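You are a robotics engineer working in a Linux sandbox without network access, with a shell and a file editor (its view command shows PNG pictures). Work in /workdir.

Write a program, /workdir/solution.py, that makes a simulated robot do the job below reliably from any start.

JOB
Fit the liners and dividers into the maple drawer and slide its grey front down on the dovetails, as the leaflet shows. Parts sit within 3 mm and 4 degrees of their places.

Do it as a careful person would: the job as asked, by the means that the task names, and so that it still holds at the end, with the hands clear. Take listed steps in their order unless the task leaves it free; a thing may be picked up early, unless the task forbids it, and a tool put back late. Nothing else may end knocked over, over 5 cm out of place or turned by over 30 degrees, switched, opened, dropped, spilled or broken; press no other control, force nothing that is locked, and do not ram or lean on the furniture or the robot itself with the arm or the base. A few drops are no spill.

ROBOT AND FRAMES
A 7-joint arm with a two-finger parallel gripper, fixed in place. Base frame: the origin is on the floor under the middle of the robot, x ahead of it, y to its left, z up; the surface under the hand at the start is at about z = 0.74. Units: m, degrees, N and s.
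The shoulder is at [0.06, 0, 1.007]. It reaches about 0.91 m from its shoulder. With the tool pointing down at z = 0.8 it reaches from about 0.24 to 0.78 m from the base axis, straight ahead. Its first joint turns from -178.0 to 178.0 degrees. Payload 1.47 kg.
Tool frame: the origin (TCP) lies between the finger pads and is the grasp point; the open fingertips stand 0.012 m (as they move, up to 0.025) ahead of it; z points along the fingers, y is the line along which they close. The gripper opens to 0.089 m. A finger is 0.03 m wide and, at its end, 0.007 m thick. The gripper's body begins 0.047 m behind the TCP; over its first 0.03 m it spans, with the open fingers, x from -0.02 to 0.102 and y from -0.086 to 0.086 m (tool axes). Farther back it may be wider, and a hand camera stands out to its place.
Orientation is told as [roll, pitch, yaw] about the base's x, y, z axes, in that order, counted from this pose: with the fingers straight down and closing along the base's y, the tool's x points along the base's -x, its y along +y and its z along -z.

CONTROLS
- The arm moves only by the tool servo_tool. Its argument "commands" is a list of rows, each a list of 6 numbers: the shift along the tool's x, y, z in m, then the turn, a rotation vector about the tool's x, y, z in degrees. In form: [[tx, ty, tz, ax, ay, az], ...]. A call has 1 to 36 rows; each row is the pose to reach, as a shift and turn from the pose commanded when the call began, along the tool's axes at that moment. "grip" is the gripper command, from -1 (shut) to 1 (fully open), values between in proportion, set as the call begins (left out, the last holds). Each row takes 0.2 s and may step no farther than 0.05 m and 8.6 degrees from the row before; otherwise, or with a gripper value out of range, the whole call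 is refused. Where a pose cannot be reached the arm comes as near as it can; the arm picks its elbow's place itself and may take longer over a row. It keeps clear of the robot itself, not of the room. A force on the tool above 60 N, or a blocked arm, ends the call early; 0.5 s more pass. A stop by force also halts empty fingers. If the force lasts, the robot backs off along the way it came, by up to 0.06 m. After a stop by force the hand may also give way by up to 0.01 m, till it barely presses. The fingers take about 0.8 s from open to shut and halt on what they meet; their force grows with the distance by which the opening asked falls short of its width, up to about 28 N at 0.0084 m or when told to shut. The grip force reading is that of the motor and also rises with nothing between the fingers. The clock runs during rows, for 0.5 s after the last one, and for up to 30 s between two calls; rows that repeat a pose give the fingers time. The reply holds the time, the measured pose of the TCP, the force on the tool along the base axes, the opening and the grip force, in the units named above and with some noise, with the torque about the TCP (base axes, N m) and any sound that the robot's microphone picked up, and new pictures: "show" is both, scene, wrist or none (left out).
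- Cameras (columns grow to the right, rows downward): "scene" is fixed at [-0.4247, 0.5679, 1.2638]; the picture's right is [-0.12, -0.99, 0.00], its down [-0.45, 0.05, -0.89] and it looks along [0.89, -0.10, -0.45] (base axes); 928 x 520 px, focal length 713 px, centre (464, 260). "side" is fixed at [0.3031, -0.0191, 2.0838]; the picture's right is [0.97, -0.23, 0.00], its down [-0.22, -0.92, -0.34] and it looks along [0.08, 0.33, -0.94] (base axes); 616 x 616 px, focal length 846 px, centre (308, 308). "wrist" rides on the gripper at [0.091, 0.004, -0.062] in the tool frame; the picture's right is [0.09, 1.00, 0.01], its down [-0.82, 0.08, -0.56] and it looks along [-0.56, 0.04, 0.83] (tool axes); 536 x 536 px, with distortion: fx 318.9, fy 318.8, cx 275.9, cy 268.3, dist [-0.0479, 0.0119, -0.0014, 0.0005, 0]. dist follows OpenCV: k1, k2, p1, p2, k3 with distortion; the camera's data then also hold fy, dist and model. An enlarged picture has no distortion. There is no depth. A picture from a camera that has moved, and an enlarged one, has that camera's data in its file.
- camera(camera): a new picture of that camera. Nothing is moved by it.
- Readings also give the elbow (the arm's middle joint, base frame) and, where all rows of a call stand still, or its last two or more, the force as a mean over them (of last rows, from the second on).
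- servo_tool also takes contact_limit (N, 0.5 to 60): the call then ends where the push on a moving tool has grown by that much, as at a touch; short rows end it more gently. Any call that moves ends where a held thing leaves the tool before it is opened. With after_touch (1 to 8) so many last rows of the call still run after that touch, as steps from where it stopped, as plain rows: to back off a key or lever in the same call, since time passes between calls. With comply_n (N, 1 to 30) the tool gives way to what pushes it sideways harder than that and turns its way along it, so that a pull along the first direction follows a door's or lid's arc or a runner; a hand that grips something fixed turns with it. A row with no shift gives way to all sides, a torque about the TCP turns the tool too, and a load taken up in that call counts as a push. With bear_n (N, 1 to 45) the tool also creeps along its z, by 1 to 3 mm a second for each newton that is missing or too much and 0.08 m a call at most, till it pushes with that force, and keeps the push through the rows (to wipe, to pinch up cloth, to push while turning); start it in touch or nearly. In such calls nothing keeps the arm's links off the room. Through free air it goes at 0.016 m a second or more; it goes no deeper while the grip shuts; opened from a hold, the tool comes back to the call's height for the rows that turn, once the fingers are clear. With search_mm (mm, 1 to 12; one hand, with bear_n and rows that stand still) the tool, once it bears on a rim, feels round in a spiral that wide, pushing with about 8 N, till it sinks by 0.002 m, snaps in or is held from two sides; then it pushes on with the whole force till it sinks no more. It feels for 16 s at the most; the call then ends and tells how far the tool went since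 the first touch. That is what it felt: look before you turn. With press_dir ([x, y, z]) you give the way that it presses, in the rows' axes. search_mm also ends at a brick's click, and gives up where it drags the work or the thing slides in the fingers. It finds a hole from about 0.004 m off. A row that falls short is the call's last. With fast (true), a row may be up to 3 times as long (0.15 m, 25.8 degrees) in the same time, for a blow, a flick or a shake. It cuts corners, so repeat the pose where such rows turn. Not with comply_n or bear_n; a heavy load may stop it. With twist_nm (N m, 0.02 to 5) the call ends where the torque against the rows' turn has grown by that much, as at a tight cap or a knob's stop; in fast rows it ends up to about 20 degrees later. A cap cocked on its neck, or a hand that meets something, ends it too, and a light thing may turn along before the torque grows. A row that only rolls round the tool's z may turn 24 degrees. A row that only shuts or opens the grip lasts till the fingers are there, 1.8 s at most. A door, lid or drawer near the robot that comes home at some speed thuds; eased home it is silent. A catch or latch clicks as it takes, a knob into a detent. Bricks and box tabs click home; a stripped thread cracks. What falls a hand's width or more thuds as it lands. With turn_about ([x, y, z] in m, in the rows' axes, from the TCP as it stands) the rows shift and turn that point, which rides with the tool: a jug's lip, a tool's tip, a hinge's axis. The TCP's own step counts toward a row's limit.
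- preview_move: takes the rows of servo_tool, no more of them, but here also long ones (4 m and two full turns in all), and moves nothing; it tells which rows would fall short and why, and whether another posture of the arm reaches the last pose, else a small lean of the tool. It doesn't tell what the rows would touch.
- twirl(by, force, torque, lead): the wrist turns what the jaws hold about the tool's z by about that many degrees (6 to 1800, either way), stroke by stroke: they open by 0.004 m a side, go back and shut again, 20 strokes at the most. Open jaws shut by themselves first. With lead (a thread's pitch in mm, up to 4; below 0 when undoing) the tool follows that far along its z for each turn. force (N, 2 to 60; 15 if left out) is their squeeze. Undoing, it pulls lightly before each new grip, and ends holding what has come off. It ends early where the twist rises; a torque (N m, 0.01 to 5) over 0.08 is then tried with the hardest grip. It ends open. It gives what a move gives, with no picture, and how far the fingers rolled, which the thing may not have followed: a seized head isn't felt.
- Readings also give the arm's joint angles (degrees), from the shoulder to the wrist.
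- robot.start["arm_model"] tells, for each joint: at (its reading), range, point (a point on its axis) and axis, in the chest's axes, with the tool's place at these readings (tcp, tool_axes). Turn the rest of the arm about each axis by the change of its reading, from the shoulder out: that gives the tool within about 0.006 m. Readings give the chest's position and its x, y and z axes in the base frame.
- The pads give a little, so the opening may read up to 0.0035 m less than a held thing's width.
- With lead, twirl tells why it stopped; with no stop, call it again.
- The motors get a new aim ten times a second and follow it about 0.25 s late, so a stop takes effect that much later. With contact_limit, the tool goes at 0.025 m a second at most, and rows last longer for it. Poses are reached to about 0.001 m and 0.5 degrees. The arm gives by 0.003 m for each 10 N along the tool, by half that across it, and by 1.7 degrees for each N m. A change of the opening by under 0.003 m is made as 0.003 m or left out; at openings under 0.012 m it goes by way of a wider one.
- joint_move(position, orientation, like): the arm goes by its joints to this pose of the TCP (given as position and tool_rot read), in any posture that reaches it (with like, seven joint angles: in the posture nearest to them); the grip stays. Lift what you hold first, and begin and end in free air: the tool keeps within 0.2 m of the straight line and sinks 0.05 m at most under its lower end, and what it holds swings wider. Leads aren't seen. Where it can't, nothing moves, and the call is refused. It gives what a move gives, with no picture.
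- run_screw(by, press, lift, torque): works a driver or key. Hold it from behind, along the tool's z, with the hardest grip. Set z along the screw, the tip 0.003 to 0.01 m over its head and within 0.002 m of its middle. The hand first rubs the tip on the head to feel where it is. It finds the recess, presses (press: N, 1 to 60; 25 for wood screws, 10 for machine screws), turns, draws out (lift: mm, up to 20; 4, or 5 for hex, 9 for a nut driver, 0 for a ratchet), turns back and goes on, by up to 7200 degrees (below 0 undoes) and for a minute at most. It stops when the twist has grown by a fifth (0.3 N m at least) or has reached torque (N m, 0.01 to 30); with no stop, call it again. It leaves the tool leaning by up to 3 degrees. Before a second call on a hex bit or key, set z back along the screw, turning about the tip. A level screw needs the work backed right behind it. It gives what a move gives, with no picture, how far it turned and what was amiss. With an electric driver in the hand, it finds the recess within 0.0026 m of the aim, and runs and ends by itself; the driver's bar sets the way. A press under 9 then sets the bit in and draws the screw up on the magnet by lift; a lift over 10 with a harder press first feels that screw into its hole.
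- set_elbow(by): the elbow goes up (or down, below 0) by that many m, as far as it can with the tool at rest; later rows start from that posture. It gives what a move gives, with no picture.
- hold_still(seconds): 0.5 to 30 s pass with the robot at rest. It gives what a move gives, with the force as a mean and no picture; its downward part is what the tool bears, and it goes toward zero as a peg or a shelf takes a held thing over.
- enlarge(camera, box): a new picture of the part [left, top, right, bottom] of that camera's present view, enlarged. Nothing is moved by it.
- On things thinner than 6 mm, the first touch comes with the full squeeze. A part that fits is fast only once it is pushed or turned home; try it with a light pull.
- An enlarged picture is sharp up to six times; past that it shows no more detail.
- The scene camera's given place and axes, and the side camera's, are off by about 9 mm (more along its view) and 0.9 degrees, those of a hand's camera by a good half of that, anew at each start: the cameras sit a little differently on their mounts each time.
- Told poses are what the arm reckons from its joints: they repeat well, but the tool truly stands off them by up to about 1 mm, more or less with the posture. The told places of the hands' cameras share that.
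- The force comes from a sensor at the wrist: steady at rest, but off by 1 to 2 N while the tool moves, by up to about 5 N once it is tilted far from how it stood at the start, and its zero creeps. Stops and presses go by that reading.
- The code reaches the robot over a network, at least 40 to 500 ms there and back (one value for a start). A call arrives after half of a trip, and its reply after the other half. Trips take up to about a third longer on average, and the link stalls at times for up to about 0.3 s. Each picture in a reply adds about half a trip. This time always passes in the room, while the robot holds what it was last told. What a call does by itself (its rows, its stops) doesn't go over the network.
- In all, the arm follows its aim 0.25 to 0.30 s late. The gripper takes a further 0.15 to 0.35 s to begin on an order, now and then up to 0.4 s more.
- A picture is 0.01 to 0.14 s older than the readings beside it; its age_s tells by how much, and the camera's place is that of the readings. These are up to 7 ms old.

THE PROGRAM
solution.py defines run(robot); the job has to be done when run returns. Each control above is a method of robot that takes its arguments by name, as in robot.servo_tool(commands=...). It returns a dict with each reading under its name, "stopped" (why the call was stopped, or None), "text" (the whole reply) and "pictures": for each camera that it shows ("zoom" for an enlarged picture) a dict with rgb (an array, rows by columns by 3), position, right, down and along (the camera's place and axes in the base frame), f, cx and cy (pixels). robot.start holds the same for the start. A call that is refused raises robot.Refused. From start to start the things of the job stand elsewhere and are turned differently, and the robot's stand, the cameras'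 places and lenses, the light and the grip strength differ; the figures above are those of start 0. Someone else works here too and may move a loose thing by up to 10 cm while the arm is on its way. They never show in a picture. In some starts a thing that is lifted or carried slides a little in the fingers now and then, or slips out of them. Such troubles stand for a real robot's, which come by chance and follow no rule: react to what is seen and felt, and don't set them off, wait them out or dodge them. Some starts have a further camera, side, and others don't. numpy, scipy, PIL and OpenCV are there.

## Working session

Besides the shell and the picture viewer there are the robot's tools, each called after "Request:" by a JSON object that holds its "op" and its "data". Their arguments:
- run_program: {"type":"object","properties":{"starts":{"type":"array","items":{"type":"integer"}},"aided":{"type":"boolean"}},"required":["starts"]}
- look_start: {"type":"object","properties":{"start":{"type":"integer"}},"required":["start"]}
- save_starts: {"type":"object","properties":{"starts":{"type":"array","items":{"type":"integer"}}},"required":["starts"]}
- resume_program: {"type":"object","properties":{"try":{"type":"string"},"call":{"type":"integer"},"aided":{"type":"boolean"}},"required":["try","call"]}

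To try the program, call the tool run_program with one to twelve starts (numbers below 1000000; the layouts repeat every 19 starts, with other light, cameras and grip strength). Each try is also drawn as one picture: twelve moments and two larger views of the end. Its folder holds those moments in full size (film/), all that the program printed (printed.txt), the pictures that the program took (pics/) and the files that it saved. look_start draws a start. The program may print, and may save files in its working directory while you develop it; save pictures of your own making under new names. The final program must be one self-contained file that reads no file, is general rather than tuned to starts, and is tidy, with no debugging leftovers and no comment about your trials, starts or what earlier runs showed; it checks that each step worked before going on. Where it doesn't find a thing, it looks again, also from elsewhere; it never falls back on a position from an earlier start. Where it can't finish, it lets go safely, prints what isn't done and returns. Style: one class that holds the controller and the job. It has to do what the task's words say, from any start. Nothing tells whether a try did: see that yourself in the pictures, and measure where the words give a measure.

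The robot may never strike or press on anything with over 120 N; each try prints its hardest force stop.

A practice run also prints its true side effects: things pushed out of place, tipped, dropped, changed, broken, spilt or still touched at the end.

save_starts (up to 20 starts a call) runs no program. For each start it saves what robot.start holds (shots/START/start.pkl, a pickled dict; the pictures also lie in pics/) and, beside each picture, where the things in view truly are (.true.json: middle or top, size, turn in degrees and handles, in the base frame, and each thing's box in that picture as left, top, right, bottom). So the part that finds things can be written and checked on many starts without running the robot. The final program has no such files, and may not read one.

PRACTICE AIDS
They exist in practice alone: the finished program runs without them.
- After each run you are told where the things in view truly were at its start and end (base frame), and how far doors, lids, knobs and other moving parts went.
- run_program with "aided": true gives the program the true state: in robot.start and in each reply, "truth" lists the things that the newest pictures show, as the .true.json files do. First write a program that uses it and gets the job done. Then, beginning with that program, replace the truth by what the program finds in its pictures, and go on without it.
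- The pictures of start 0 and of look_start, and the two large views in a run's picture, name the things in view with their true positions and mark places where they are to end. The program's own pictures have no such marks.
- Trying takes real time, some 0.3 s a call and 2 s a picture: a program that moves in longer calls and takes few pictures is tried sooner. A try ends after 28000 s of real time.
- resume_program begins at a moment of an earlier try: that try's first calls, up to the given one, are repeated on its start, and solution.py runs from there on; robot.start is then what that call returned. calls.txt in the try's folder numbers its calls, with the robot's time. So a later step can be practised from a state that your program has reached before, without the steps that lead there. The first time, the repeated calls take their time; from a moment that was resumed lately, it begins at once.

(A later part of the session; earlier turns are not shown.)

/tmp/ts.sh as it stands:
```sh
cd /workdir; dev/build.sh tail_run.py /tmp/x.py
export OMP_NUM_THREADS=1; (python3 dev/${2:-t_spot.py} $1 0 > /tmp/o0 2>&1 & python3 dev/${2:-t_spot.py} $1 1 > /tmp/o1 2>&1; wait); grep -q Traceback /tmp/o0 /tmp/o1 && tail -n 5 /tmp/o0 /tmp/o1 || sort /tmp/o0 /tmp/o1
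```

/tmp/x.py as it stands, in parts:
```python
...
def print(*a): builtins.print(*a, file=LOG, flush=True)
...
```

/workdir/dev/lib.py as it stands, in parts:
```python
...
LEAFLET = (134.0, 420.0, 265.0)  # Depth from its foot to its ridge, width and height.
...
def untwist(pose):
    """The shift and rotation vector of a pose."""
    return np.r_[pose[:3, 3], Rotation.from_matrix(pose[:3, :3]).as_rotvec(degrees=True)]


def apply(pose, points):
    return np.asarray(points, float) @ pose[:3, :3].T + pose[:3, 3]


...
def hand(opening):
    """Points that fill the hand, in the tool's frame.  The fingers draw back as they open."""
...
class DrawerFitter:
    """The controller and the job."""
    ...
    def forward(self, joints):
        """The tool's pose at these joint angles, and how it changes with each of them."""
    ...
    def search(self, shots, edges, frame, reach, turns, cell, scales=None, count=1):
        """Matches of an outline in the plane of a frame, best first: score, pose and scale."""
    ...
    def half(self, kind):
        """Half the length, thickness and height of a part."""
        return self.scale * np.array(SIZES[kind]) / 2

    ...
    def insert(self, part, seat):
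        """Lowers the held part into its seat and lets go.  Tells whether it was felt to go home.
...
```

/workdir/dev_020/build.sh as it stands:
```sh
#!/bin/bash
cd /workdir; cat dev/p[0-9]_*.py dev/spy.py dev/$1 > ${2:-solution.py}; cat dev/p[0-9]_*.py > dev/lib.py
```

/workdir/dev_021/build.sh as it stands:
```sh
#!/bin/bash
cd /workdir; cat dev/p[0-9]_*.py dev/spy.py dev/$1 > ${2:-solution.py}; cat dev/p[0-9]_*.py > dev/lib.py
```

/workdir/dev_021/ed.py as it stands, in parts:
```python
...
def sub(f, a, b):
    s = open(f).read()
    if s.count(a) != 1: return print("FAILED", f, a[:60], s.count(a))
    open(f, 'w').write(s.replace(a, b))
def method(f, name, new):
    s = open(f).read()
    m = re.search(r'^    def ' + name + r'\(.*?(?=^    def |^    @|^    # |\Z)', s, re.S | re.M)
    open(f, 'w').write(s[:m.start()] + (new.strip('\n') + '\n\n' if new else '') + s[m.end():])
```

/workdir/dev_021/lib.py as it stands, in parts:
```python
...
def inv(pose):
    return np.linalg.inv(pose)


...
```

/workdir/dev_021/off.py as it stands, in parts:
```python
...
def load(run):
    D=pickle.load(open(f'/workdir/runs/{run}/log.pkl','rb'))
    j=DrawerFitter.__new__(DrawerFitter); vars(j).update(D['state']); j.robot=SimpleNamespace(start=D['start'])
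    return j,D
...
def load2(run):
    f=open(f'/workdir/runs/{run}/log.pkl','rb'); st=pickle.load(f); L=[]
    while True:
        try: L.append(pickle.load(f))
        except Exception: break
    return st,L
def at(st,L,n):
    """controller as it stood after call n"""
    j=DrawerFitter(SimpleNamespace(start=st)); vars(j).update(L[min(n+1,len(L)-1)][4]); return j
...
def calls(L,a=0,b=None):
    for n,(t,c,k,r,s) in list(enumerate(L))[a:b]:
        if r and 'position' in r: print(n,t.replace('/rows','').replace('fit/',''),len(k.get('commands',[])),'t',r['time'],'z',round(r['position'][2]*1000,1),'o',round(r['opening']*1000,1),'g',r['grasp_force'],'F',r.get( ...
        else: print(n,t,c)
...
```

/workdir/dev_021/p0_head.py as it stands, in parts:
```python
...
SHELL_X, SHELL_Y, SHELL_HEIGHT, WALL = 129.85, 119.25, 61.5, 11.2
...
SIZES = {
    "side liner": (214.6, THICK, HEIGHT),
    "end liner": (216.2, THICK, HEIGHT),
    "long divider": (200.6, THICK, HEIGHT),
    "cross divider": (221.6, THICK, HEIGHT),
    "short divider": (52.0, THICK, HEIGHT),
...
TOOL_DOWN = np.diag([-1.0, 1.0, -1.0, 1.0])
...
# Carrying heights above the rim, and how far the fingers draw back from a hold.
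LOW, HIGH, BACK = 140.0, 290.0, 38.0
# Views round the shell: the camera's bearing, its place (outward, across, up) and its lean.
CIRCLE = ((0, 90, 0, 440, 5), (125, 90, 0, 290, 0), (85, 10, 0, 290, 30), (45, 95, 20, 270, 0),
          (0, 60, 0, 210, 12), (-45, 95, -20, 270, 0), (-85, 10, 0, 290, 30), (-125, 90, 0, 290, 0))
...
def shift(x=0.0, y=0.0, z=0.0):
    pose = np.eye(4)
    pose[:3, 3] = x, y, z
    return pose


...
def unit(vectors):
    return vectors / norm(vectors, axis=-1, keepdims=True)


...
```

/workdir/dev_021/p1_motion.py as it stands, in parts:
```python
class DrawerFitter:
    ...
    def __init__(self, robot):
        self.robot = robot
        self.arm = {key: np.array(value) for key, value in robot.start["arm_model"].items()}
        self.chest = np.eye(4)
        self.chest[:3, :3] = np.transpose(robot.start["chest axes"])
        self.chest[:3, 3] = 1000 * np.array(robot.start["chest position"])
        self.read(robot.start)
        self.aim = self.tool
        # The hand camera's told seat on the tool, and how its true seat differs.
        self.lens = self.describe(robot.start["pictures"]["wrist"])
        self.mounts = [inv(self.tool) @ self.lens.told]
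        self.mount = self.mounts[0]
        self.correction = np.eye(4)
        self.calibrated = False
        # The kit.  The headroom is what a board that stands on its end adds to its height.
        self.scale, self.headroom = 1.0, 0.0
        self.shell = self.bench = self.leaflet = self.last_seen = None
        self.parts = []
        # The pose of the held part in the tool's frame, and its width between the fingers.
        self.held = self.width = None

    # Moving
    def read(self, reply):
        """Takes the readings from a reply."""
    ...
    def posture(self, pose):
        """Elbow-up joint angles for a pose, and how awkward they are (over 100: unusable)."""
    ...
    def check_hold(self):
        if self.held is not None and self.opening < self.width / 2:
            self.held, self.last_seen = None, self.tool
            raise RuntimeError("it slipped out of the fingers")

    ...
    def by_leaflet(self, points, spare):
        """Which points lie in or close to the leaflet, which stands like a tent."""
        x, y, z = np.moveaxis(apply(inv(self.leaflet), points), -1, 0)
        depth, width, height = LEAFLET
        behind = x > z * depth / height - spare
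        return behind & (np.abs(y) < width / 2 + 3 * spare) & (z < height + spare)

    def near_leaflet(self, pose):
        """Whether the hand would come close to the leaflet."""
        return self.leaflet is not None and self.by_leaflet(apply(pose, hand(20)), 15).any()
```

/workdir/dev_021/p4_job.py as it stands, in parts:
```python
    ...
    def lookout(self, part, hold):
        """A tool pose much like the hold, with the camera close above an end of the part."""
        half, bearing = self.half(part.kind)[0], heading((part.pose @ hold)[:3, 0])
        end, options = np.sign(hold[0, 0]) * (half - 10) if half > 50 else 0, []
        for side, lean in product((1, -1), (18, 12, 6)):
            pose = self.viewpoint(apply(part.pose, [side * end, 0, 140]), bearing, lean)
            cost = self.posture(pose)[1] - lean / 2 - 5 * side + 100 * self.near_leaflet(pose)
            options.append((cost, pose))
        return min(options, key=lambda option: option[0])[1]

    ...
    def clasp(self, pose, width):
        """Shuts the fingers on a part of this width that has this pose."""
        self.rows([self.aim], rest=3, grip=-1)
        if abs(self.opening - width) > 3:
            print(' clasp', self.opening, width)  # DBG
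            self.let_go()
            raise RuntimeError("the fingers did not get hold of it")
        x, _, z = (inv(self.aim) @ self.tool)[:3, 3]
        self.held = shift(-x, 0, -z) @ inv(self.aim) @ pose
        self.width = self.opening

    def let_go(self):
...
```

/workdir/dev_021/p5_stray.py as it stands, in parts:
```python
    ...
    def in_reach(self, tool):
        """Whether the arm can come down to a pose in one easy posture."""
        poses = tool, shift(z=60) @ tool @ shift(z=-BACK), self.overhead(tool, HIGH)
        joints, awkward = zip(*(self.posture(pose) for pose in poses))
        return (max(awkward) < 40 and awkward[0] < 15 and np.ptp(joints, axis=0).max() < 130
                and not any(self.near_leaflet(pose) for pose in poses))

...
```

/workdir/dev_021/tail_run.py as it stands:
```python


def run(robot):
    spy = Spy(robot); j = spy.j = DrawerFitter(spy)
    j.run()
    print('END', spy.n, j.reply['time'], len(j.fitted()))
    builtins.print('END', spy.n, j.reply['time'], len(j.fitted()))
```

```bash
cd /workdir && cat dev/lib.py | head -20; cat > dev/t_swing.py <<'EOF'
import sys,re; sys.path.insert(0,'/workdir/dev')
from off import *
def gap(j,pts):
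    x,y,z=apply(inv(j.leaflet),pts).T; d,w,h=LEAFLET
    a=(z*d/h-x)*np.cos(np.arctan(d/h)); b=np.abs(y)-w/2; c=z-h
    return np.max([a,b,c],axis=0).min()
for f in sorted(glob.glob('/tmp/sw_*.pkl'),key=lambda n:int(n.split('start')[1][:-4])%19):
    if not re.search(sys.argv[1],f): continue
    st,sw,leaf=pickle.load(open(f,'rb')); j=DrawerFitter(SimpleNamespace(start=st)); out=[]
    for n,t,a,b,s in sw:
        if not s or s.get('leaflet') is None: continue
        vars(j).update(s); a,b=np.array(a),np.array(b); kind='-'
        pts=hand(20)
        if j.held is not None:
            c=[p for p in j.parts if p.astray]
            if not c: continue
            kind=c[0].kind; h=j.half(kind); box=np.array(list(product(*[np.linspace(-v,v,5) for v in h])))
            if 'carry' not in t: box=box-(0,0,h[2])
            pts=np.r_[pts,apply(j.held,box)]
        g=[gap(j,apply(j.forward(a+(b-a)*k)[0],pts)) for k in np.linspace(0,1,21)]
        out.append((round(min(g)),n,kind[:5],t.split('/')[-3],round(b[6]-a[6]),int(np.argmin(g))))
    print(f[8:-4],int(f.split('start')[1][:-4])%19,sorted(out)[:3])
EOF
dev/build.sh tail_run.py /tmp/x.py; python3 dev/t_swing.py '02[02]_'
```

```text
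"""Fits the liners and dividers into the drawer shell and slides its front on.

The hand camera is calibrated on the shell's rim.  It then finds the racked parts, which are told
apart by their grooves.  Each part is lowered into its seat by feel and checked by sight.  A part
that has slipped or was moved is searched for and stood on a rack again.

Lengths are in mm and angles in degrees.  A pose is a 4 x 4 matrix.  A part's frame lies in the
middle of its top edge, x along it and z up.  The shell's frame lies in the middle of its rim,
with y toward its back.  All of the kit shares one scale, which is measured.
"""
from contextlib import suppress
from functools import cache
from itertools import combinations, islice, product
from types import SimpleNamespace

import cv2
import numpy as np
from numpy.linalg import inv, norm
from scipy.ndimage import gaussian_filter1d
from scipy.optimize import least_squares, linear_sum_assignment
020_start38 0 [(83, 357, 'short', 'insert', 114, 3), (91, 386, 'front', 'insert', -140, 7), (97, 144, 'end l', 'insert', -119, 5)]
020_start39 1 [(15, 298, 'short', 'insert', -38, 6), (78, 327, 'short', 'insert', -38, 5), (80, 43, '-', 'sight', -29, 9)]
020_start40 2 [(65, 591, 'front', 'insert', 122, 3), (87, 437, 'short', 'insert', -127, 3), (112, 43, '-', 'sight', 6, 12)]
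020_start41 3 [(51, 498, 'front', 'insert', 63, 8), (83, 378, 'short', 'insert', -46, 7), (101, 43, '-', 'sight', -209, 9)]
020_start42 4 [(96, 82, 'side ', 'insert', -34, 10), (96, 146, 'end l', 'insert', -118, 11), (102, 376, 'short', 'insert', 127, 4)]
022_start61 4 [(95, 83, 'side ', 'bring', -34, 10), (100, 169, 'end l', 'bring', -118, 11), (102, 370, 'short', 'bring', 127, 4)]
022_start62 5 [(36, 449, 'front', 'bring', -176, 3), (55, 322, 'short', 'bring', -43, 6), (59, 440, '-', 'sight', 177, 14)]
020_start43 5 [(38, 399, 'front', 'insert', -175, 3), (53, 284, 'short', 'insert', -43, 6), (76, 150, 'end l', 'insert', -121, 6)]
022_start63 6 [(16, 284, 'short', 'bring', 33, 5), (47, 380, 'front', 'bring', -28, 4), (48, 152, 'end l', 'bring', -55, 11)]
020_start44 6 [(18, 418, 'short', 'insert', 31, 5), (45, 541, 'front', 'insert', -28, 5), (48, 169, 'end l', 'insert', -55, 11)]
020_start7 7 [(44, 294, 'short', 'insert', -30, 7), (79, 152, 'end l', 'insert', -112, 13), (82, 165, '-', 'push_home', 91, 9)]
022_start64 7 [(46, 289, 'short', 'bring', -30, 7), (80, 155, 'end l', 'bring', -112, 13), (82, 168, '-', 'push_home', 91, 9)]
020_start46 8 [(-27, 391, 'front', 'insert', -66, 8), (63, 285, 'short', 'insert', 27, 2), (76, 357, 'short', 'insert', -149, 20)]
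022_start65 8 [(-27, 538, 'front', 'bring', -65, 8), (63, 358, 'short', 'bring', 27, 2), (77, 514, 'short', 'bring', 19, 20)]
022_start66 9 [(-1, 402, 'front', 'bring', 52, 8), (62, 393, '-', 'sight', 164, 14), (63, 301, 'short', 'bring', 117, 1)]
020_start47 9 [(0, 497, 'front', 'insert', 52, 8), (61, 396, 'short', 'insert', 118, 1), (64, 488, '-', 'sight', 164, 14)]
020_start48 10 [(40, 556, 'front', 'insert', 64, 6), (54, 387, 'short', 'insert', -55, 1), (99, 439, 'short', 'insert', -46, 6)]
022_start67 10 [(30, 456, 'front', 'bring', 65, 6), (54, 331, 'short', 'bring', -56, 1), (100, 379, 'short', 'bring', -45, 6)]
020_start49 11 [(20, 329, 'short', 'insert', -48, 6), (24, 407, '-', 'views', 204, 5), (30, 416, '-', 'views', -66, 18)]
022_start68 11 [(18, 291, 'short', 'bring', -49, 5), (83, 417, 'front', 'bring', -129, 5), (85, 52, 'side ', 'bring', 36, 9)]
```

```bash
cd /workdir && python3 dev/t_swing.py '01[567]_start(1[2-8]|3[1-7])\.' ; grep -n "def views" -A28 dev/p2_vision.py; grep -n "swing\|by_leaflet\|clasp(" dev/p*.py
```

```text
016_start12 12 [(12, 303, 'short', 'insert', -38, 4), (67, 43, '-', 'sight', -15, 10), (88, 274, 'cross', 'square_up', -48, 6)]
017_start31 12 [(11, 293, 'short', 'insert', -38, 4), (58, 43, '-', 'sight', -13, 9), (86, 263, 'cross', 'square_up', -47, 6)]
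016_start13 13 [(30, 435, 'front', 'insert', -24, 5), (38, 339, 'short', 'insert', 30, 5), (75, 299, 'cross', 'square_up', -40, 3)]
017_start13 13 [(29, 600, 'front', 'insert', -22, 5), (41, 490, 'short', 'insert', 32, 5), (63, 327, '-', 'views', 195, 16)]
017_start32 13 [(29, 460, 'front', 'insert', -21, 5), (36, 327, 'short', 'insert', 33, 6), (72, 280, 'cross', 'square_up', -37, 3)]
016_start14 14 [(28, 281, 'short', 'insert', -47, 6), (76, 90, 'side ', 'insert', -40, 13), (92, 305, 'short', 'insert', -49, 5)]
017_start33 14 [(28, 302, 'short', 'insert', -46, 6), (76, 92, 'side ', 'insert', -41, 13), (92, 337, 'short', 'insert', -49, 5)]
016_start15 15 [(32, 446, 'front', 'insert', -26, 7), (50, 318, 'short', 'insert', 34, 8), (73, 43, '-', 'sight', -26, 12)]
017_start34 15 [(33, 573, 'front', 'insert', -26, 7), (45, 433, 'short', 'insert', 34, 8), (49, 564, '-', 'sight', 180, 13)]
017_start35 16 [(34, 324, 'short', 'insert', 36, 5), (53, 544, 'front', 'insert', -26, 5), (65, 535, '-', 'sight', 170, 13)]
016_start16 16 [(35, 297, 'short', 'insert', 35, 5), (49, 393, 'front', 'insert', -20, 6), (63, 384, '-', 'sight', 170, 13)]
016_start17 17 [(53, 297, 'short', 'insert', 45, 6), (58, 403, 'front', 'insert', -8, 13), (91, 394, '-', 'sight', 151, 13)]
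017_start36 17 [(53, 281, 'short', 'insert', 44, 7), (58, 377, 'front', 'insert', -7, 13), (92, 64, '-', 'push_home', 90, 9)]
017_start18 18 [(57, 295, 'short', 'insert', 30, 4), (79, 396, 'front', 'insert', -27, 7), (87, 43, '-', 'sight', -20, 11)]
017_start37 18 [(60, 279, 'short', 'insert', 30, 4), (78, 375, 'front', 'insert', -26, 7), (87, 43, '-', 'sight', 2, 11)]
73:    def views(self, frame, spots, half):
74-        """Plain and enlarged pictures of a rectangle in a frame, from spots in that frame."""
75-        shots = []
76-        self.rise(LOW + self.headroom)
77-        for spot in np.add(spots, (0, 0, self.headroom)):
78-            if self.go_to_see(apply(frame, spot), apply(frame, lattice(half[0] + 15, half[1] + 5))):
79-                shots += [self.snap(), self.zoom(apply(frame, lattice(*half)))]
80-        if not shots:
81-            raise RuntimeError("the camera could not be taken there")
82-        return shots
83-
84-    def colours(self, shot, points):
85-        """The colours at points in the base frame, not a number where they can't be seen."""
86-        seen = pixels(shot, apply(inv(shot.told @ self.correction), points)).astype(np.float32)
87-        flat = seen.reshape(-1, seen.shape[-2], 2)
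88-        found = cv2.remap(shot.image, flat, None, cv2.INTER_CUBIC, borderValue=(np.nan,) * 3)
89-        return np.maximum(found, 0).reshape(seen.shape[:-1] + (3,))
90-
91-    def plan_view(self, shot, frame, half, cell):
92-        """A picture laid onto the xy plane of a frame: rows along y, columns along x."""
93-        x, y = np.meshgrid(*(cell * np.arange(-n, n + 1) for n in half))
94-        return self.colours(shot, apply(frame, np.dstack([x, y, 0 * x])))
95-
96-    def edge_maps(self, shots, frame, half, cell):
97-        """How clearly (0 to 1) the shots show an edge across x and across y in a plane."""
98-        total, count = 0.0, 0.0
99-        for shot in shots:
100-            view = np.log(self.plan_view(shot, frame, half, cell) + 20)
101-            view = cv2.GaussianBlur(view, (3, 3), 0.7)
dev/p1_motion.py:105:    def swing(self, pose):
dev/p1_motion.py:133:    def by_leaflet(self, points, spare):
dev/p1_motion.py:142:        return self.leaflet is not None and self.by_leaflet(apply(pose, hand(20)), 15).any()
dev/p2_vision.py:41:        return any(self.swing(pose) for pose in sorted(poses, key=cost)[:3])
dev/p3_survey.py:12:            if not self.swing(self.viewpoint(place, bearing, 8)):
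dev/p3_survey.py:37:            if self.swing(self.viewpoint(place, bearing, lean)):
dev/p4_job.py:7:        High up, where its load has room to swing, the tool points straight down.
dev/p4_job.py:31:        if self.swing(self.overhead(pose, height)):
dev/p4_job.py:212:        self.clasp(pose, 2 * self.half(part.kind)[1])
dev/p4_job.py:217:    def clasp(self, pose, width):
dev/p5_stray.py:130:        lines = lines[~self.by_leaflet(lines.mean(axis=1), 3)]
dev/p5_stray.py:161:        buried = ((clear < -3) | self.by_leaflet(points, -4)).mean(axis=1)
dev/p5_stray.py:350:                    and not self.by_leaflet(wood + drag, 0).any()):
dev/p5_stray.py:431:            self.clasp(middle, width)
dev/p6_run.py:50:        self.clasp(self.shell, WALL * self.scale)
```

```bash
cd /workdir && cat > dev/bystanders2.py <<'EOF'
import sys,re; sys.path.insert(0,'/workdir/dev')
from off import *
for r in sorted(glob.glob('/workdir/runs/*')):
    run=r.split('/')[-1]
    if not re.search(sys.argv[1],run): continue
    try: f=open(f'/workdir/runs/{run}/log.pkl','rb'); st=pickle.load(f)
    except Exception: continue
    seen={}; n=0; reps=[st]
    while True:
        try: rep=pickle.load(f)[3]
        except Exception: break
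        n+=1
        T=[th for th in (rep or {}).get('truth') or [] if not re.search('liner|divider|drawer front|shell',th['name']) and 'centre' in th]
        for th in T:
            p=np.array(th['centre'])*1000; e=seen.setdefault(th['name'],[0,[]])
            e[0]=max(e[0],sum(t['name']==th['name'] for t in T))
            if all(norm(q-p)>1.9 for _,q in e[1]): e[1].append((n,p))
    print(run,len(seen),[(k,v[0],[(n,p.round().astype(int).tolist()) for n,p in v[1][:4]]) for k,v in seen.items() if len(v[1])>v[0]],flush=True)
EOF
(timeout 500 python3 dev/bystanders2.py '022_|020_start(38|39|40|41)' > /tmp/b1 2>&1 & timeout 500 python3 dev/bystanders2.py '01[567]_start(1[2-8]|3[1-7])$' > /tmp/b2 2>&1; wait); cut -c1-330 /tmp/b1 /tmp/b2
```

```text
020_start38 4 []
020_start39 4 []
020_start40 4 []
020_start41 4 []
022_start61 4 []
022_start62 3 []
022_start63 4 []
022_start64 4 []
022_start65 4 [('drawer leaflet', 1, [(2, [541, 592, 881]), (539, [642, 488, 881])])]
022_start66 4 []
022_start67 4 []
022_start68 3 []
016_start12 4 []
016_start13 3 []
016_start14 4 []
016_start15 4 []
016_start16 4 [('drawer leaflet', 1, [(1, [701, -51, 869]), (395, [705, -53, 869])])]
016_start17 4 []
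017_start13 4 []
017_start18 4 []
017_start31 4 []
017_start32 3 []
017_start33 4 []
017_start34 4 []
017_start35 4 []
017_start36 4 []
017_start37 4 []
```

```bash
cd /workdir && cat > /tmp/t1.py <<'EOF'
import sys,re; sys.path.insert(0,'/workdir/dev')
from off import *
st,L=load2('016_start16')
last=None
for n,(t,c,k,r,s) in enumerate(L):
    for th in (r or {}).get('truth') or []:
        if 'leaflet' in th['name'] and n>360: print(n,t[-30:],np.round(np.array(th['centre'])*1000,1),th.get('yaw'),th.get('size'))
calls(L,378,397)
j=at(st,L,393); print(untwist(j.leaflet))
EOF
python3 /tmp/t1.py | cut -c1-170; sed -n 22,42p dev/p2_vision.py
```

```text
369 it/install/insert/travel/swing [701. -51. 869.] -103.0 [0.42, 0.193, 0.265]
370 nstall/insert/travel/move/rows [701. -51. 869.] -103.0 [0.42, 0.193, 0.265]
371 install/insert/align/snap/rows [701. -51. 869.] -103.0 [0.42, 0.193, 0.265]
372 install/insert/poise/feel/rows [701. -51. 869.] -103.0 [0.42, 0.193, 0.265]
373 install/insert/lower/move/rows [701. -51. 869.] -103.0 [0.42, 0.193, 0.265]
374 install/insert/lower/move/rows [701. -51. 869.] -103.0 [0.42, 0.193, 0.265]
375 install/insert/lower/move/rows [701. -51. 869.] -103.0 [0.42, 0.193, 0.265]
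376 install/insert/lower/feel/rows [701. -51. 869.] -103.0 [0.42, 0.193, 0.265]
377 install/insert/lower/feel/rows [701. -51. 869.] -103.0 [0.42, 0.193, 0.265]
378 ll/insert/let_go/set_grip/rows [701. -51. 869.] -103.0 [0.42, 0.193, 0.265]
379 nstall/insert/let_go/move/rows [701. -51. 869.] -103.0 [0.42, 0.193, 0.265]
380 tch_shell/views/rise/move/rows [701. -51. 869.] -103.0 [0.42, 0.193, 0.265]
381 ch_shell/views/go_to_see/swing [701. -51. 869.] -103.0 [0.42, 0.193, 0.265]
382 ct/watch_shell/views/snap/rows [701. -51. 869.] -103.0 [0.42, 0.193, 0.265]
383 inspect/watch_shell/views/zoom [701. -51. 869.] -103.0 [0.42, 0.193, 0.265]
384 nstall/pick/sight/travel/swing [701. -51. 869.] -103.0 [0.42, 0.193, 0.265]
385 ll/pick/sight/travel/move/rows [701. -51. 869.] -103.0 [0.42, 0.193, 0.265]
386 t/install/pick/sight/snap/rows [701. -51. 869.] -103.0 [0.42, 0.193, 0.265]
387 run/fit/install/pick/move/rows [701. -51. 869.] -103.0 [0.42, 0.193, 0.265]
388 t/install/pick/poise/feel/rows [701. -51. 869.] -103.0 [0.42, 0.193, 0.265]
389 t/install/pick/lower/move/rows [701. -51. 869.] -103.0 [0.42, 0.193, 0.265]
390 un/fit/install/pick/clasp/rows [701. -51. 869.] -103.0 [0.42, 0.193, 0.265]
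391 run/fit/install/pick/move/rows [701. -51. 869.] -103.0 [0.42, 0.193, 0.265]
392 l/insert/travel/rise/move/rows [701. -51. 869.] -103.0 [0.42, 0.193, 0.265]
393 it/install/insert/travel/swing [701. -51. 869.] -103.0 [0.42, 0.193, 0.265]
394 ch_shell/views/go_to_see/swing [705. -53. 869.] -104.0 [0.42, 0.193, 0.265]
395 ct/watch_shell/views/snap/rows [705. -53. 869.] -104.0 [0.42, 0.193, 0.265]
396 inspect/watch_shell/views/zoom [705. -53. 869.] -104.0 [0.42, 0.193, 0.265]
397 e/locate/views/go_to_see/swing [705. -53. 869.] -104.0 [0.42, 0.193, 0.265]
398 etrieve/locate/views/snap/rows [705. -53. 869.] -104.0 [0.42, 0.193, 0.265]
399 fit/retrieve/locate/views/zoom [705. -53. 869.] -104.0 [0.42, 0.193, 0.265]
400 e/locate/views/go_to_see/swing [705. -53. 869.] -104.0 [0.42, 0.193, 0.265]
401 etrieve/locate/views/snap/rows [705. -53. 869.] -104.0 [0.42, 0.193, 0.265]
402 fit/retrieve/locate/views/zoom [705. -53. 869.] -104.0 [0.42, 0.193, 0.265]
403 ch_shell/views/go_to_see/swing [705. -53. 869.] -104.0 [0.42, 0.193, 0.265]
404 ct/watch_shell/views/snap/rows [705. -53. 869.] -104.0 [0.42, 0.193, 0.265]
405 inspect/watch_shell/views/zoom [705. -53. 869.] -104.0 [0.42, 0.193, 0.265]
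406 e/locate/views/go_to_see/swing [705. -53. 869.] -104.0 [0.42, 0.193, 0.265]
407 etrieve/locate/views/snap/rows [705. -53. 869.] -104.0 [0.42, 0.193, 0.265]
408 fit/retrieve/locate/views/zoom [705. -53. 869.] -104.0 [0.42, 0.193, 0.265]
409 e/locate/views/go_to_see/swing [705. -53. 869.] -104.0 [0.42, 0.193, 0.265]
410 etrieve/locate/views/snap/rows [705. -53. 869.] -104.0 [0.42, 0.193, 0.265]
411 fit/retrieve/locate/views/zoom [705. -53. 869.] -104.0 [0.42, 0.193, 0.265]
412 ch_shell/views/go_to_see/swing [705. -53. 869.] -104.0 [0.42, 0.193, 0.265]
413 ct/watch_shell/views/snap/rows [705. -53. 869.] -104.0 [0.42, 0.193, 0.265]
414 inspect/watch_shell/views/zoom [705. -53. 869.] -104.0 [0.42, 0.193, 0.265]
415 e/locate/views/go_to_see/swing [705. -53. 869.] -104.0 [0.42, 0.193, 0.265]
416 etrieve/locate/views/snap/rows [705. -53. 869.] -104.0 [0.42, 0.193, 0.265]
417 fit/retrieve/locate/views/zoom [705. -53. 869.] -104.0 [0.42, 0.193, 0.265]
418 e/locate/views/go_to_see/swing [705. -53. 869.] -104.0 [0.42, 0.193, 0.265]
419 etrieve/locate/views/snap/rows [705. -53. 869.] -104.0 [0.42, 0.193, 0.265]
420 fit/retrieve/locate/views/zoom [705. -53. 869.] -104.0 [0.42, 0.193, 0.265]
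421 ch_shell/views/go_to_see/swing [705. -53. 869.] -104.0 [0.42, 0.193, 0.265]
422 ct/watch_shell/views/snap/rows [705. -53. 869.] -104.0 [0.42, 0.193, 0.265]
423 inspect/watch_shell/views/zoom [705. -53. 869.] -104.0 [0.42, 0.193, 0.265]
424 e/locate/views/go_to_see/swing [705. -53. 869.] -104.0 [0.42, 0.193, 0.265]
425 etrieve/locate/views/snap/rows [705. -53. 869.] -104.0 [0.42, 0.193, 0.265]
426 fit/retrieve/locate/views/zoom [705. -53. 869.] -104.0 [0.42, 0.193, 0.265]
427 e/locate/views/go_to_see/swing [705. -53. 869.] -104.0 [0.42, 0.193, 0.265]
428 etrieve/locate/views/snap/rows [705. -53. 869.] -104.0 [0.42, 0.193, 0.265]
429 fit/retrieve/locate/views/zoom [705. -53. 869.] -104.0 [0.42, 0.193, 0.265]
430 ch_shell/views/go_to_see/swing [705. -53. 869.] -104.0 [0.42, 0.193, 0.265]
431 ct/watch_shell/views/snap/rows [705. -53. 869.] -104.0 [0.42, 0.193, 0.265]
432 inspect/watch_shell/views/zoom [705. -53. 869.] -104.0 [0.42, 0.193, 0.265]
433 e/locate/views/go_to_see/swing [705. -53. 869.] -104.0 [0.42, 0.193, 0.265]
434 etrieve/locate/views/snap/rows [705. -53. 869.] -104.0 [0.42, 0.193, 0.265]
435 fit/retrieve/locate/views/zoom [705. -53. 869.] -104.0 [0.42, 0.193, 0.265]
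436 e/locate/views/go_to_see/swing [705. -53. 869.] -104.0 [0.42, 0.193, 0.265]
437 etrieve/locate/views/snap/rows [705. -53. 869.] -104.0 [0.42, 0.193, 0.265]
438 fit/retrieve/locate/views/zoom [705. -53. 869.] -104.0 [0.42, 0.193, 0.265]
378 run/run/install/insert/let_go/set_grip 2 t 859.5 z 791.5 o 15.8 g 0.1 F [0.91, 0.08, 0.49]  
379 run/run/install/insert/let_go/move 5 t 861.1 z 827.5 o 15.8 g 0.2 F [0.9, 0.2, -0.6]  
380 run/run/install/inspect/watch_shell/views/rise/move 5 t 862.7 z 940.3 o 15.8 g 0.1 F [1.0, 0.1, -0.8]  
381 run/run/install/inspect/watch_shell/views/go_to_see/swing 0 t 864.6 z 960.2 o 15.8 g 0.0 F [1.1, -0.1, -1.4]  
382 run/run/install/inspect/watch_shell/views/snap 2 t 865.7 z 960.2 o 15.8 g 0.1 F [1.13, -0.07, -1.4]  
383 run/run/fit/install/inspect/watch_shell/views/zoom enlarge
384 run/run/install/pick/sight/travel/swing 0 t 870.2 z 939.6 o 15.8 g 0.0 F [1.0, -0.7, -1.2]  
385 run/run/install/pick/sight/travel/move 3 t 871.5 z 903.1 o 26.6 g 0.0 F [1.1, -0.3, -1.0]  
386 run/run/install/pick/sight/snap 2 t 872.5 z 903.2 o 26.6 g 0.1 F [1.09, -0.25, -1.06]  
387 run/run/install/pick/move 4 t 874.0 z 889.4 o 26.6 g 0.1 F [1.0, -0.1, -1.0]  
388 run/run/install/pick/poise/feel 3 t 875.2 z 889.4 o 26.6 g 0.1 F [1.08, -0.08, -0.85]  
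389 run/run/install/pick/lower/move 15 t 878.9 z 843.3 o 26.6 g 0.0 F [1.0, -0.1, -0.7]  
390 run/run/install/pick/clasp 4 t 880.9 z 843.3 o 18.7 g 27.9 F [0.93, -0.18, -0.47]  
391 run/run/install/pick/move 16 t 884.7 z 898.4 o 18.7 g 27.8 F [1.0, -0.1, -3.8]  
392 run/run/install/insert/travel/rise/move 3 t 886.0 z 939.8 o 18.7 g 27.7 F [0.9, -0.4, -3.8]  
393 run/run/install/insert/travel/swing 0 t 887.5 z 950.4 o 0.0 g 22.6 F [3.4, -2.1, 0.4] the held thing left the tool; the commanded pose is now the measured one 
394 run/run/inspect/watch_shell/views/go_to_see/swing 0 t 890.0 z 960.0 o 0.0 g 22.9 F [1.3, -0.2, -0.3]  
395 run/run/inspect/watch_shell/views/snap 2 t 891.0 z 959.9 o 0.0 g 22.5 F [1.28, -0.21, -0.32]  
396 run/run/fit/inspect/watch_shell/views/zoom enlarge
[607.36 -30.45 736.22   0.     0.   -12.94]
        for x, y, top, tip in FINGER_BOXES:
            for side in (1, -1):
                near, far = side * (self.opening / 2 - spare), side * (self.opening / 2 + y + spare)
                hidden |= ray_hits(camera[:3, 3], rays, (-x - spare, near, top),
                                   (x + spare, far, tip + spare))
        return hidden

    def go_to_see(self, place, points):
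        """Takes the camera to a place, turned so that it sees as many of the points as it can."""
        def cost(pose):
            joints, awkward = self.posture(pose)
            rays = apply(inv(pose @ self.mount @ self.correction), points)
            seen = pixels(self.lens, rays)
            outside = ((seen < 12) | (seen > self.lens.size - 12)).any(axis=1)
            lost = outside | self.hidden_by_hand(rays)
            return awkward + 60 * lost.mean() + np.abs(joints - self.joints).max() / 60
        poses = [self.viewpoint(place, heading(place) + side, lean)
                 for side in range(-160, 161, 20) for lean in (0, 12, 24)]
        poses = [pose for pose in poses if not self.near_leaflet(shift(z=-40) @ pose)]
        return any(self.swing(pose) for pose in sorted(poses, key=cost)[:3])
```

```bash
cd /workdir/dev && cat ed.py && cat > /tmp/e1.py <<'EOF'
from ed import *
sub('p1_motion.py','''        # The pose of the held part in the tool's frame, and its width between the fingers.
        self.held = self.width = None
''','''        # The held part's pose in the tool's frame, its width between the fingers, and its size.
        self.held = self.width = self.size = None
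''')
method('p1_motion.py','swing','''    def route(self, goal):
        """The stops of a swing to a pose.  It bends inward if its arc comes near the leaflet."""
        if self.leaflet is None:
            return [goal]

        def gaps(stops):
            ends = [self.joints] + [self.posture(stop)[0] for stop in stops]
            return [self.leaflet_gap(self.forward(joints)[0])
                    for a, b in zip(ends, ends[1:]) for joints in np.linspace(a, b, 15)]

        direct = gaps([goal])
        wanted = min(50, direct[0], direct[-1]) - 5
        midway = self.forward((self.joints + self.posture(goal)[0]) / 2)[0]
        inward = -unit(np.r_[midway[:2, 3], 0])
        routes = [[goal]] + [[shift(*(by * inward)) @ midway, goal] for by in (50, 100, 150)]
        return max(routes, key=lambda stops: min(*gaps(stops), wanted))

    def swing(self, goal):
        """Goes through free air by the joints, into the elbow-up posture."""
        for pose in self.route(goal):
            angles = Rotation.from_matrix((pose @ TOOL_DOWN)[:3, :3]).as_euler("xyz", degrees=True)
            try:
                self.read(self.robot.joint_move(position=(pose[:3, 3] / 1000).tolist(),
                                                orientation=angles.tolist(),
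                                                like=self.posture(pose)[0].tolist()))
            except self.robot.Refused:
                return False
            self.aim = self.tool if self.reply["stopped"] else pose
            self.check_hold()
            if self.reply["stopped"]:
                return False
        return True
''')
method('p1_motion.py','by_leaflet','''    def off_leaflet(self, points):
        """How far points lie off the leaflet, which stands like a tent.  Its ends are less sure."""
        x, y, z = np.moveaxis(apply(inv(self.leaflet), points), -1, 0)
        depth, width, height = LEAFLET
        return np.max([z * depth / height - x, (np.abs(y) - width / 2) / 3, z - height], axis=0)
''')
method('p1_motion.py','near_leaflet','''    def leaflet_gap(self, pose):
        """How far the hand and what it holds would stay off the leaflet."""
        points = hand(20)
        if self.held is not None:
            corners = np.multiply(list(product(np.linspace(-0.5, 0.5, 9), [0], [0, -1])), self.size)
            points = np.r_[points, apply(self.held, corners)]
        return self.off_leaflet(apply(pose, points)).min()
''')
sub('p2_vision.py','if not self.near_leaflet(shift(z=-40) @ pose)]','if self.leaflet_gap(shift(z=-40) @ pose) > SPARE]')
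sub('p4_job.py','''            cost = self.posture(pose)[1] - lean / 2 - 5 * side + 100 * self.near_leaflet(pose)
            options.append((cost, pose))''','''            cost = self.posture(pose)[1] - lean / 2 - 5 * side
            options.append((cost + 100 * (self.leaflet_gap(pose) < SPARE), pose))''')
sub('p5_stray.py','lines[~self.by_leaflet(lines.mean(axis=1), 3)]','lines[self.off_leaflet(lines.mean(axis=1)) > 3]')
sub('p5_stray.py','self.by_leaflet(points, -4))','(self.off_leaflet(points) < -4))')
sub('p5_stray.py','and not self.by_leaflet(wood + drag, 0).any()):','and self.off_leaflet(wood + drag).min() > 0):')
sub('p5_stray.py','and not any(self.near_leaflet(pose) for pose in poses))','and all(self.leaflet_gap(pose) > SPARE for pose in poses))')
sub('p0_head.py','''LOW, HIGH, BACK = 140.0, 290.0, 38.0
''','''LOW, HIGH, BACK = 140.0, 290.0, 38.0
SPARE = 15.0  # The least gap to the leaflet.
''')
sub('p4_job.py','self.clasp(pose, 2 * self.half(part.kind)[1])','self.clasp(pose, 2 * self.half(part.kind)[1], SIZES[part.kind])')
sub('p4_job.py','''    def clasp(self, pose, width):
        """Shuts the fingers on a part of this width that has this pose."""''','''    def clasp(self, pose, width, size):
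        """Shuts the fingers on a part that has this pose, this width between them and this size."""''')
sub('p4_job.py','        self.width = self.opening\n','        self.width, self.size = self.opening, size\n')
sub('p5_stray.py','self.clasp(middle, width)','self.clasp(middle, width, SIZES[part.kind])')
sub('p6_run.py','self.clasp(self.shell, WALL * self.scale)','self.clasp(self.shell, WALL * self.scale, (2 * SHELL_X, 2 * SHELL_Y, SHELL_HEIGHT))')
EOF
PYTHONPATH=. python3 /tmp/e1.py; grep -n "near_leaflet\|by_leaflet" p*.py; awk 'length>100 && !/DBG/ {print FILENAME": "FNR}' p[0-6]*.py; cat build.sh final.sh
```

```text
import re
def sub(f, a, b):
    s = open(f).read()
    if s.count(a) != 1: return print("FAILED", f, a[:60], s.count(a))
    open(f, 'w').write(s.replace(a, b))
def method(f, name, new):
    s = open(f).read()
    m = re.search(r'^    def ' + name + r'\(.*?(?=^    def |^    @|^    # |\Z)', s, re.S | re.M)
    open(f, 'w').write(s[:m.start()] + (new.strip('\n') + '\n\n' if new else '') + s[m.end():])
#!/bin/bash
cd /workdir; cat dev/p[0-9]_*.py dev/spy.py dev/$1 > ${2:-solution.py}; cat dev/p[0-9]_*.py > dev/lib.py
#!/bin/bash
cd /workdir/dev
{ cat p[0-9]_*.py | grep -v '# DBG'; printf '\n\ndef run(robot):\n    DrawerFitter(robot).run()\n'; } > ${1:-/workdir/solution.py}
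```

```bash
cd /workdir && cat > dev/t_swing2.py <<'EOF'
import sys,re; sys.path.insert(0,'/workdir/dev')
from off import *
def gap(j,pts):
    x,y,z=apply(inv(j.leaflet),pts).T; d,w,h=LEAFLET
    a=(z*d/h-x)*np.cos(np.arctan(d/h)); b=np.abs(y)-w/2; c=z-h
    return np.max([a,b,c],axis=0).min()
F={int(f.split('start')[1][:-4])%19:f for f in sorted(glob.glob('/tmp/sw_*.pkl'))}
for lay in sorted(F)[int(sys.argv[2])::2]:
    f=F[lay]
    st,sw,leaf=pickle.load(open(f,'rb')); j=DrawerFitter(SimpleNamespace(start=st)); out=[]; det=[]; T=0
    for n,t,a,b,s in sw:
        if not s or s.get('leaflet') is None: s=dict(sw[-1][4],held=None); early=True
        else: early=False
        vars(j).update(s); a,b=np.array(a),np.array(b); kind='-'; j.joints=a
        pts=hand(20)
        if j.held is not None:
            c=[p for p in j.parts if p.astray]
            if not c: continue
            kind=c[0].kind; h=j.half(kind); box=np.array(list(product(*[np.linspace(-v,v,5) for v in h]))); j.size=SIZES[kind]
            if 'carry' not in t: box=box-(0,0,h[2])
            pts=np.r_[pts,apply(j.held,box)]
        goal=j.forward(b)[0]; t0=time.time(); R=[goal] if early else j.route(goal); T+=time.time()-t0
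        E=[a]+[j.posture(p)[0] for p in R]
        g=[gap(j,apply(j.forward(q)[0],pts)) for u,v in zip(E,E[1:]) for q in np.linspace(u,v,21)]
        out.append((round(min(g)),kind[:5],t.split('/')[-3]))
        if len(R)>1: det.append((kind[:3],round(norm((R[0]-j.forward((a+E[-1])/2)[0])[:3,3])),round(min(g)),round(j.posture(R[0])[1]),round(norm(R[0][:2,3]))))
    print('%02d'%lay,sorted(out)[:2],det,'%.0f s'%T)
EOF
bash /tmp/ts.sh x t_swing2.py | tr -d "',"
```

```text
00 [(83 short insert) (91 front insert)] [] 2 s
01 [(32 short insert) (78 short insert)] [(sho 50 32 0 594)] 2 s
02 [(65 front insert) (87 short insert)] [] 3 s
03 [(51 front insert) (83 short insert)] [] 3 s
04 [(95 side  bring) (100 end l bring)] [] 2 s
05 [(36 front bring) (55 short bring)] [] 2 s
06 [(46 short bring) (47 front bring)] [(sho 100 46 0 470)] 2 s
07 [(46 short bring) (80 end l bring)] [] 2 s
08 [(30 front bring) (63 short bring)] [(fro 150 30 0 539)] 3 s
09 [(54 front bring) (62 - sight)] [(fro 150 54 0 444)] 2 s
10 [(47 front bring) (54 short bring)] [(fro 50 47 1 655)] 2 s
11 [(35 short bring) (83 front bring)] [(sho 50 35 0 555)] 2 s
12 [(26 short insert) (58 - sight)] [(sho 50 26 0 505)] 2 s
13 [(28 front insert) (51 short insert)] [(sho 50 51 0 598)] 3 s
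14 [(49 short insert) (76 side  insert)] [(sho 50 49 0 591)] 2 s
15 [(45 short insert) (49 - sight)] [(fro 50 51 0 481)] 3 s
16 [(48 short insert) (53 front insert)] [(sho 50 48 0 523)] 2 s
17 [(53 short insert) (58 front insert)] [] 2 s
18 [(59 short insert) (78 front insert)] [] 2 s
```

```bash
cd /workdir && for r in 022_start62 022_start66 020_start47 020_start43; do echo "--- $r"; awk '/^== front/{f=1} f' runs/$r/log.txt | grep -v "^     z\|^    [a-z]" | head -24 | cut -c1-120; done; grep -c . /dev/null; for r in runs/01[67]_* runs/02[02]_*; do n=$(awk '/^== front/{f=1} f' $r/log.txt | grep -c "  try"); echo -n "${r#runs/}:$n "; done | sed 's/_start/_/g'
```

```text
--- 022_start62
== front [0. 0. 0.] from [ 20.32 346.69  50.7  179.85] t 965.2
 end 0 0.44 0.67 y [1.54 0.02] 1.0
 shut 17.5 28.0 [-0.61 -0.25  0.57  0.1  -0.32  0.01] [-0.32  0.   -0.2 ]
 align [-0.28  0.57  0.    0.04] 1.0 17.5
  try -0.18 0.06 -0.04 up 59.3 True 17.5
  try 0.48 0.39 -0.01 up 59.3 True 17.5
  try -0.15 -0.53 -0.17 up 57.8 True 17.5
  try -0.75 0.23 -0.04 up 59.4 True 17.5
  try 1.26 -0.59 -0.21 up 58.2 True 17.5
  try 0.67 0.36 -0.04 up 59.3 True 17.5
  try -1.55 0.32 -0.04 up 59.3 True 17.5
  try -0.70 1.54 -0.01 up 59.3 True 17.5
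  try -1.74 -0.44 -0.21 up 58.0 True 17.5
  try 1.66 0.96 -0.04 up 59.2 True 17.5
  try -0.13 -0.43 -0.17 up 58.0 True 17.5
  try 0.18 2.14 -0.01 up 59.4 True 17.5
  try 1.06 0.22 -0.04 up 59.4 True 17.5
  try -0.73 -1.37 -0.11 up 0.1 True 17.5
inspect [-0.22 -0.17 -0.08] 1.0
END 519 1105.9 13
--- 022_start66
== front [0. 0. 0.] from [   2.36  335.55   54.45 -179.98] t 907.0
 end 0 0.59 0.67 y [0.44 0.09] 0.93
 shut 18.9 27.8 [-0.19  0.11  0.14  0.03 -0.01 -0.03] [-0.33  0.    0.27]
 align [-0.73  0.01  0.    0.04] 1.0 18.9
  try 0.36 0.20 0.15 up 60.3 True 18.9
  try -0.71 -0.35 0.15 up 61.7 True 18.9
  try -0.04 0.28 0.05 up 60.6 True 18.9
  try 0.52 -0.99 0.15 up 60.4 True 18.9
  try -1.07 0.64 0.15 up 61.9 True 18.9
  try 0.86 0.13 0.15 up 56.0 True 18.9
  try 0.45 0.50 0.05 up 59.5 True 18.9
  try -1.33 -0.18 0.15 up 62.3 True 18.9
  try 1.36 0.33 -0.15 up 58.4 True 18.9
  try -0.11 1.27 -0.15 up 59.1 True 18.9
  try -0.59 -0.96 -0.05 up 61.2 True 18.9
  try -0.51 1.45 -0.15 up 62.1 True 18.9
  try 0.89 -0.59 -0.05 up 60.5 True 18.9
  try 0.83 0.81 -0.15 up -0.0 True 18.9
inspect [-0.3   0.08  0.02] 1.0
END 484 1060.8 13
--- 020_start47
== front [0. 0. 0.] from [  -0.63  335.84   54.23 -179.81] t 1021.0
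 end 0 1.23 0.67 y [-0.21  0.05] 1.0
 shut 18.8 22.9 [-0.36 -0.23 -0.09  0.02 -0.11  0.03] [-0.68  0.    0.52]
 align [0.56 0.11 0.   0.01] 1.0 18.8
  try 0.72 -0.42 -0.08 up 63.7 at 1.50 True 18.8
  try 0.82 -0.21 -0.18 up 64.8 at 1.44 True 18.8
  try 0.22 -0.24 -0.08 up 59.6 at 0.39 True 18.8
  try -0.12 0.25 -0.08 up 62.9 at 1.66 True 18.8
  try -0.31 0.23 -0.08 up 39.9 at 0.10 True 18.8
  try 0.11 -0.04 0.02 up 40.4 at 0.02 True 18.8
  try -0.71 0.01 0.02 up 42.3 at 0.28 True 18.8
  try 1.40 0.23 0.02 up 5.8 at -0.26 True 18.8
 press -0.783085651934357 [-1.29 -0.06  8.46  0.01  0.05 -0.02]
inspect [-0.15  0.09 -0.12] 1.0
 press -0.9209847940080635 [-3.57 -1.36  9.68  0.01  0.05  0.  ]
END 627 1237.4 13
--- 020_start43
== front [0. 0. 0.] from [ 17.6  346.78  50.7  179.98] t 935.3
 end 0 0.11 0.67 y [0.24 0.06] 1.0
 shut 17.6 28.0 [-0.02 -0.18  0.16  0.01 -0.15 -0.01] [-0.72  0.    0.77]
 align [-0.9   0.25  0.    0.07] 1.0 17.6
  try 0.17 0.08 -0.12 up 55.9 at 0.07 True 17.6
  try 0.01 0.41 -0.09 up 56.3 at 0.35 True 17.6
  try -0.52 0.16 -0.12 up 57.2 at 0.20 True 17.6
  try 0.53 -0.37 0.08 up -0.4 at 0.04 True 17.6
inspect [0.02 0.04 0.04] 1.0
 press -0.5406784151848569 [-1.06 -0.9   6.88  0.    0.03  0.  ]
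END 462 1075.5 13
0
016_0:0 016_1:1 016_12:2 016_13:5 016_14:20 016_15:1 016_16:0 016_17:6 016_2:1 016_3:21 016_4:0 016_5:1 017_0:0 017_13:1 017_18:1 017_31:3 017_32:1 017_33:1 017_34:1 017_35:1 017_36:2 017_37:2 017_38:0 017_7:0 020_38:1 020_39:1 020_40:1 020_41:1 020_42:1 020_43:4 020_44:2 020_46:1 020_47:8 020_48:1 020_49:5 020_7:1 022_61:1 022_62:14 022_63:1 022_64:1 022_65:1 022_66:14 022_67:3 022_68:1 
```

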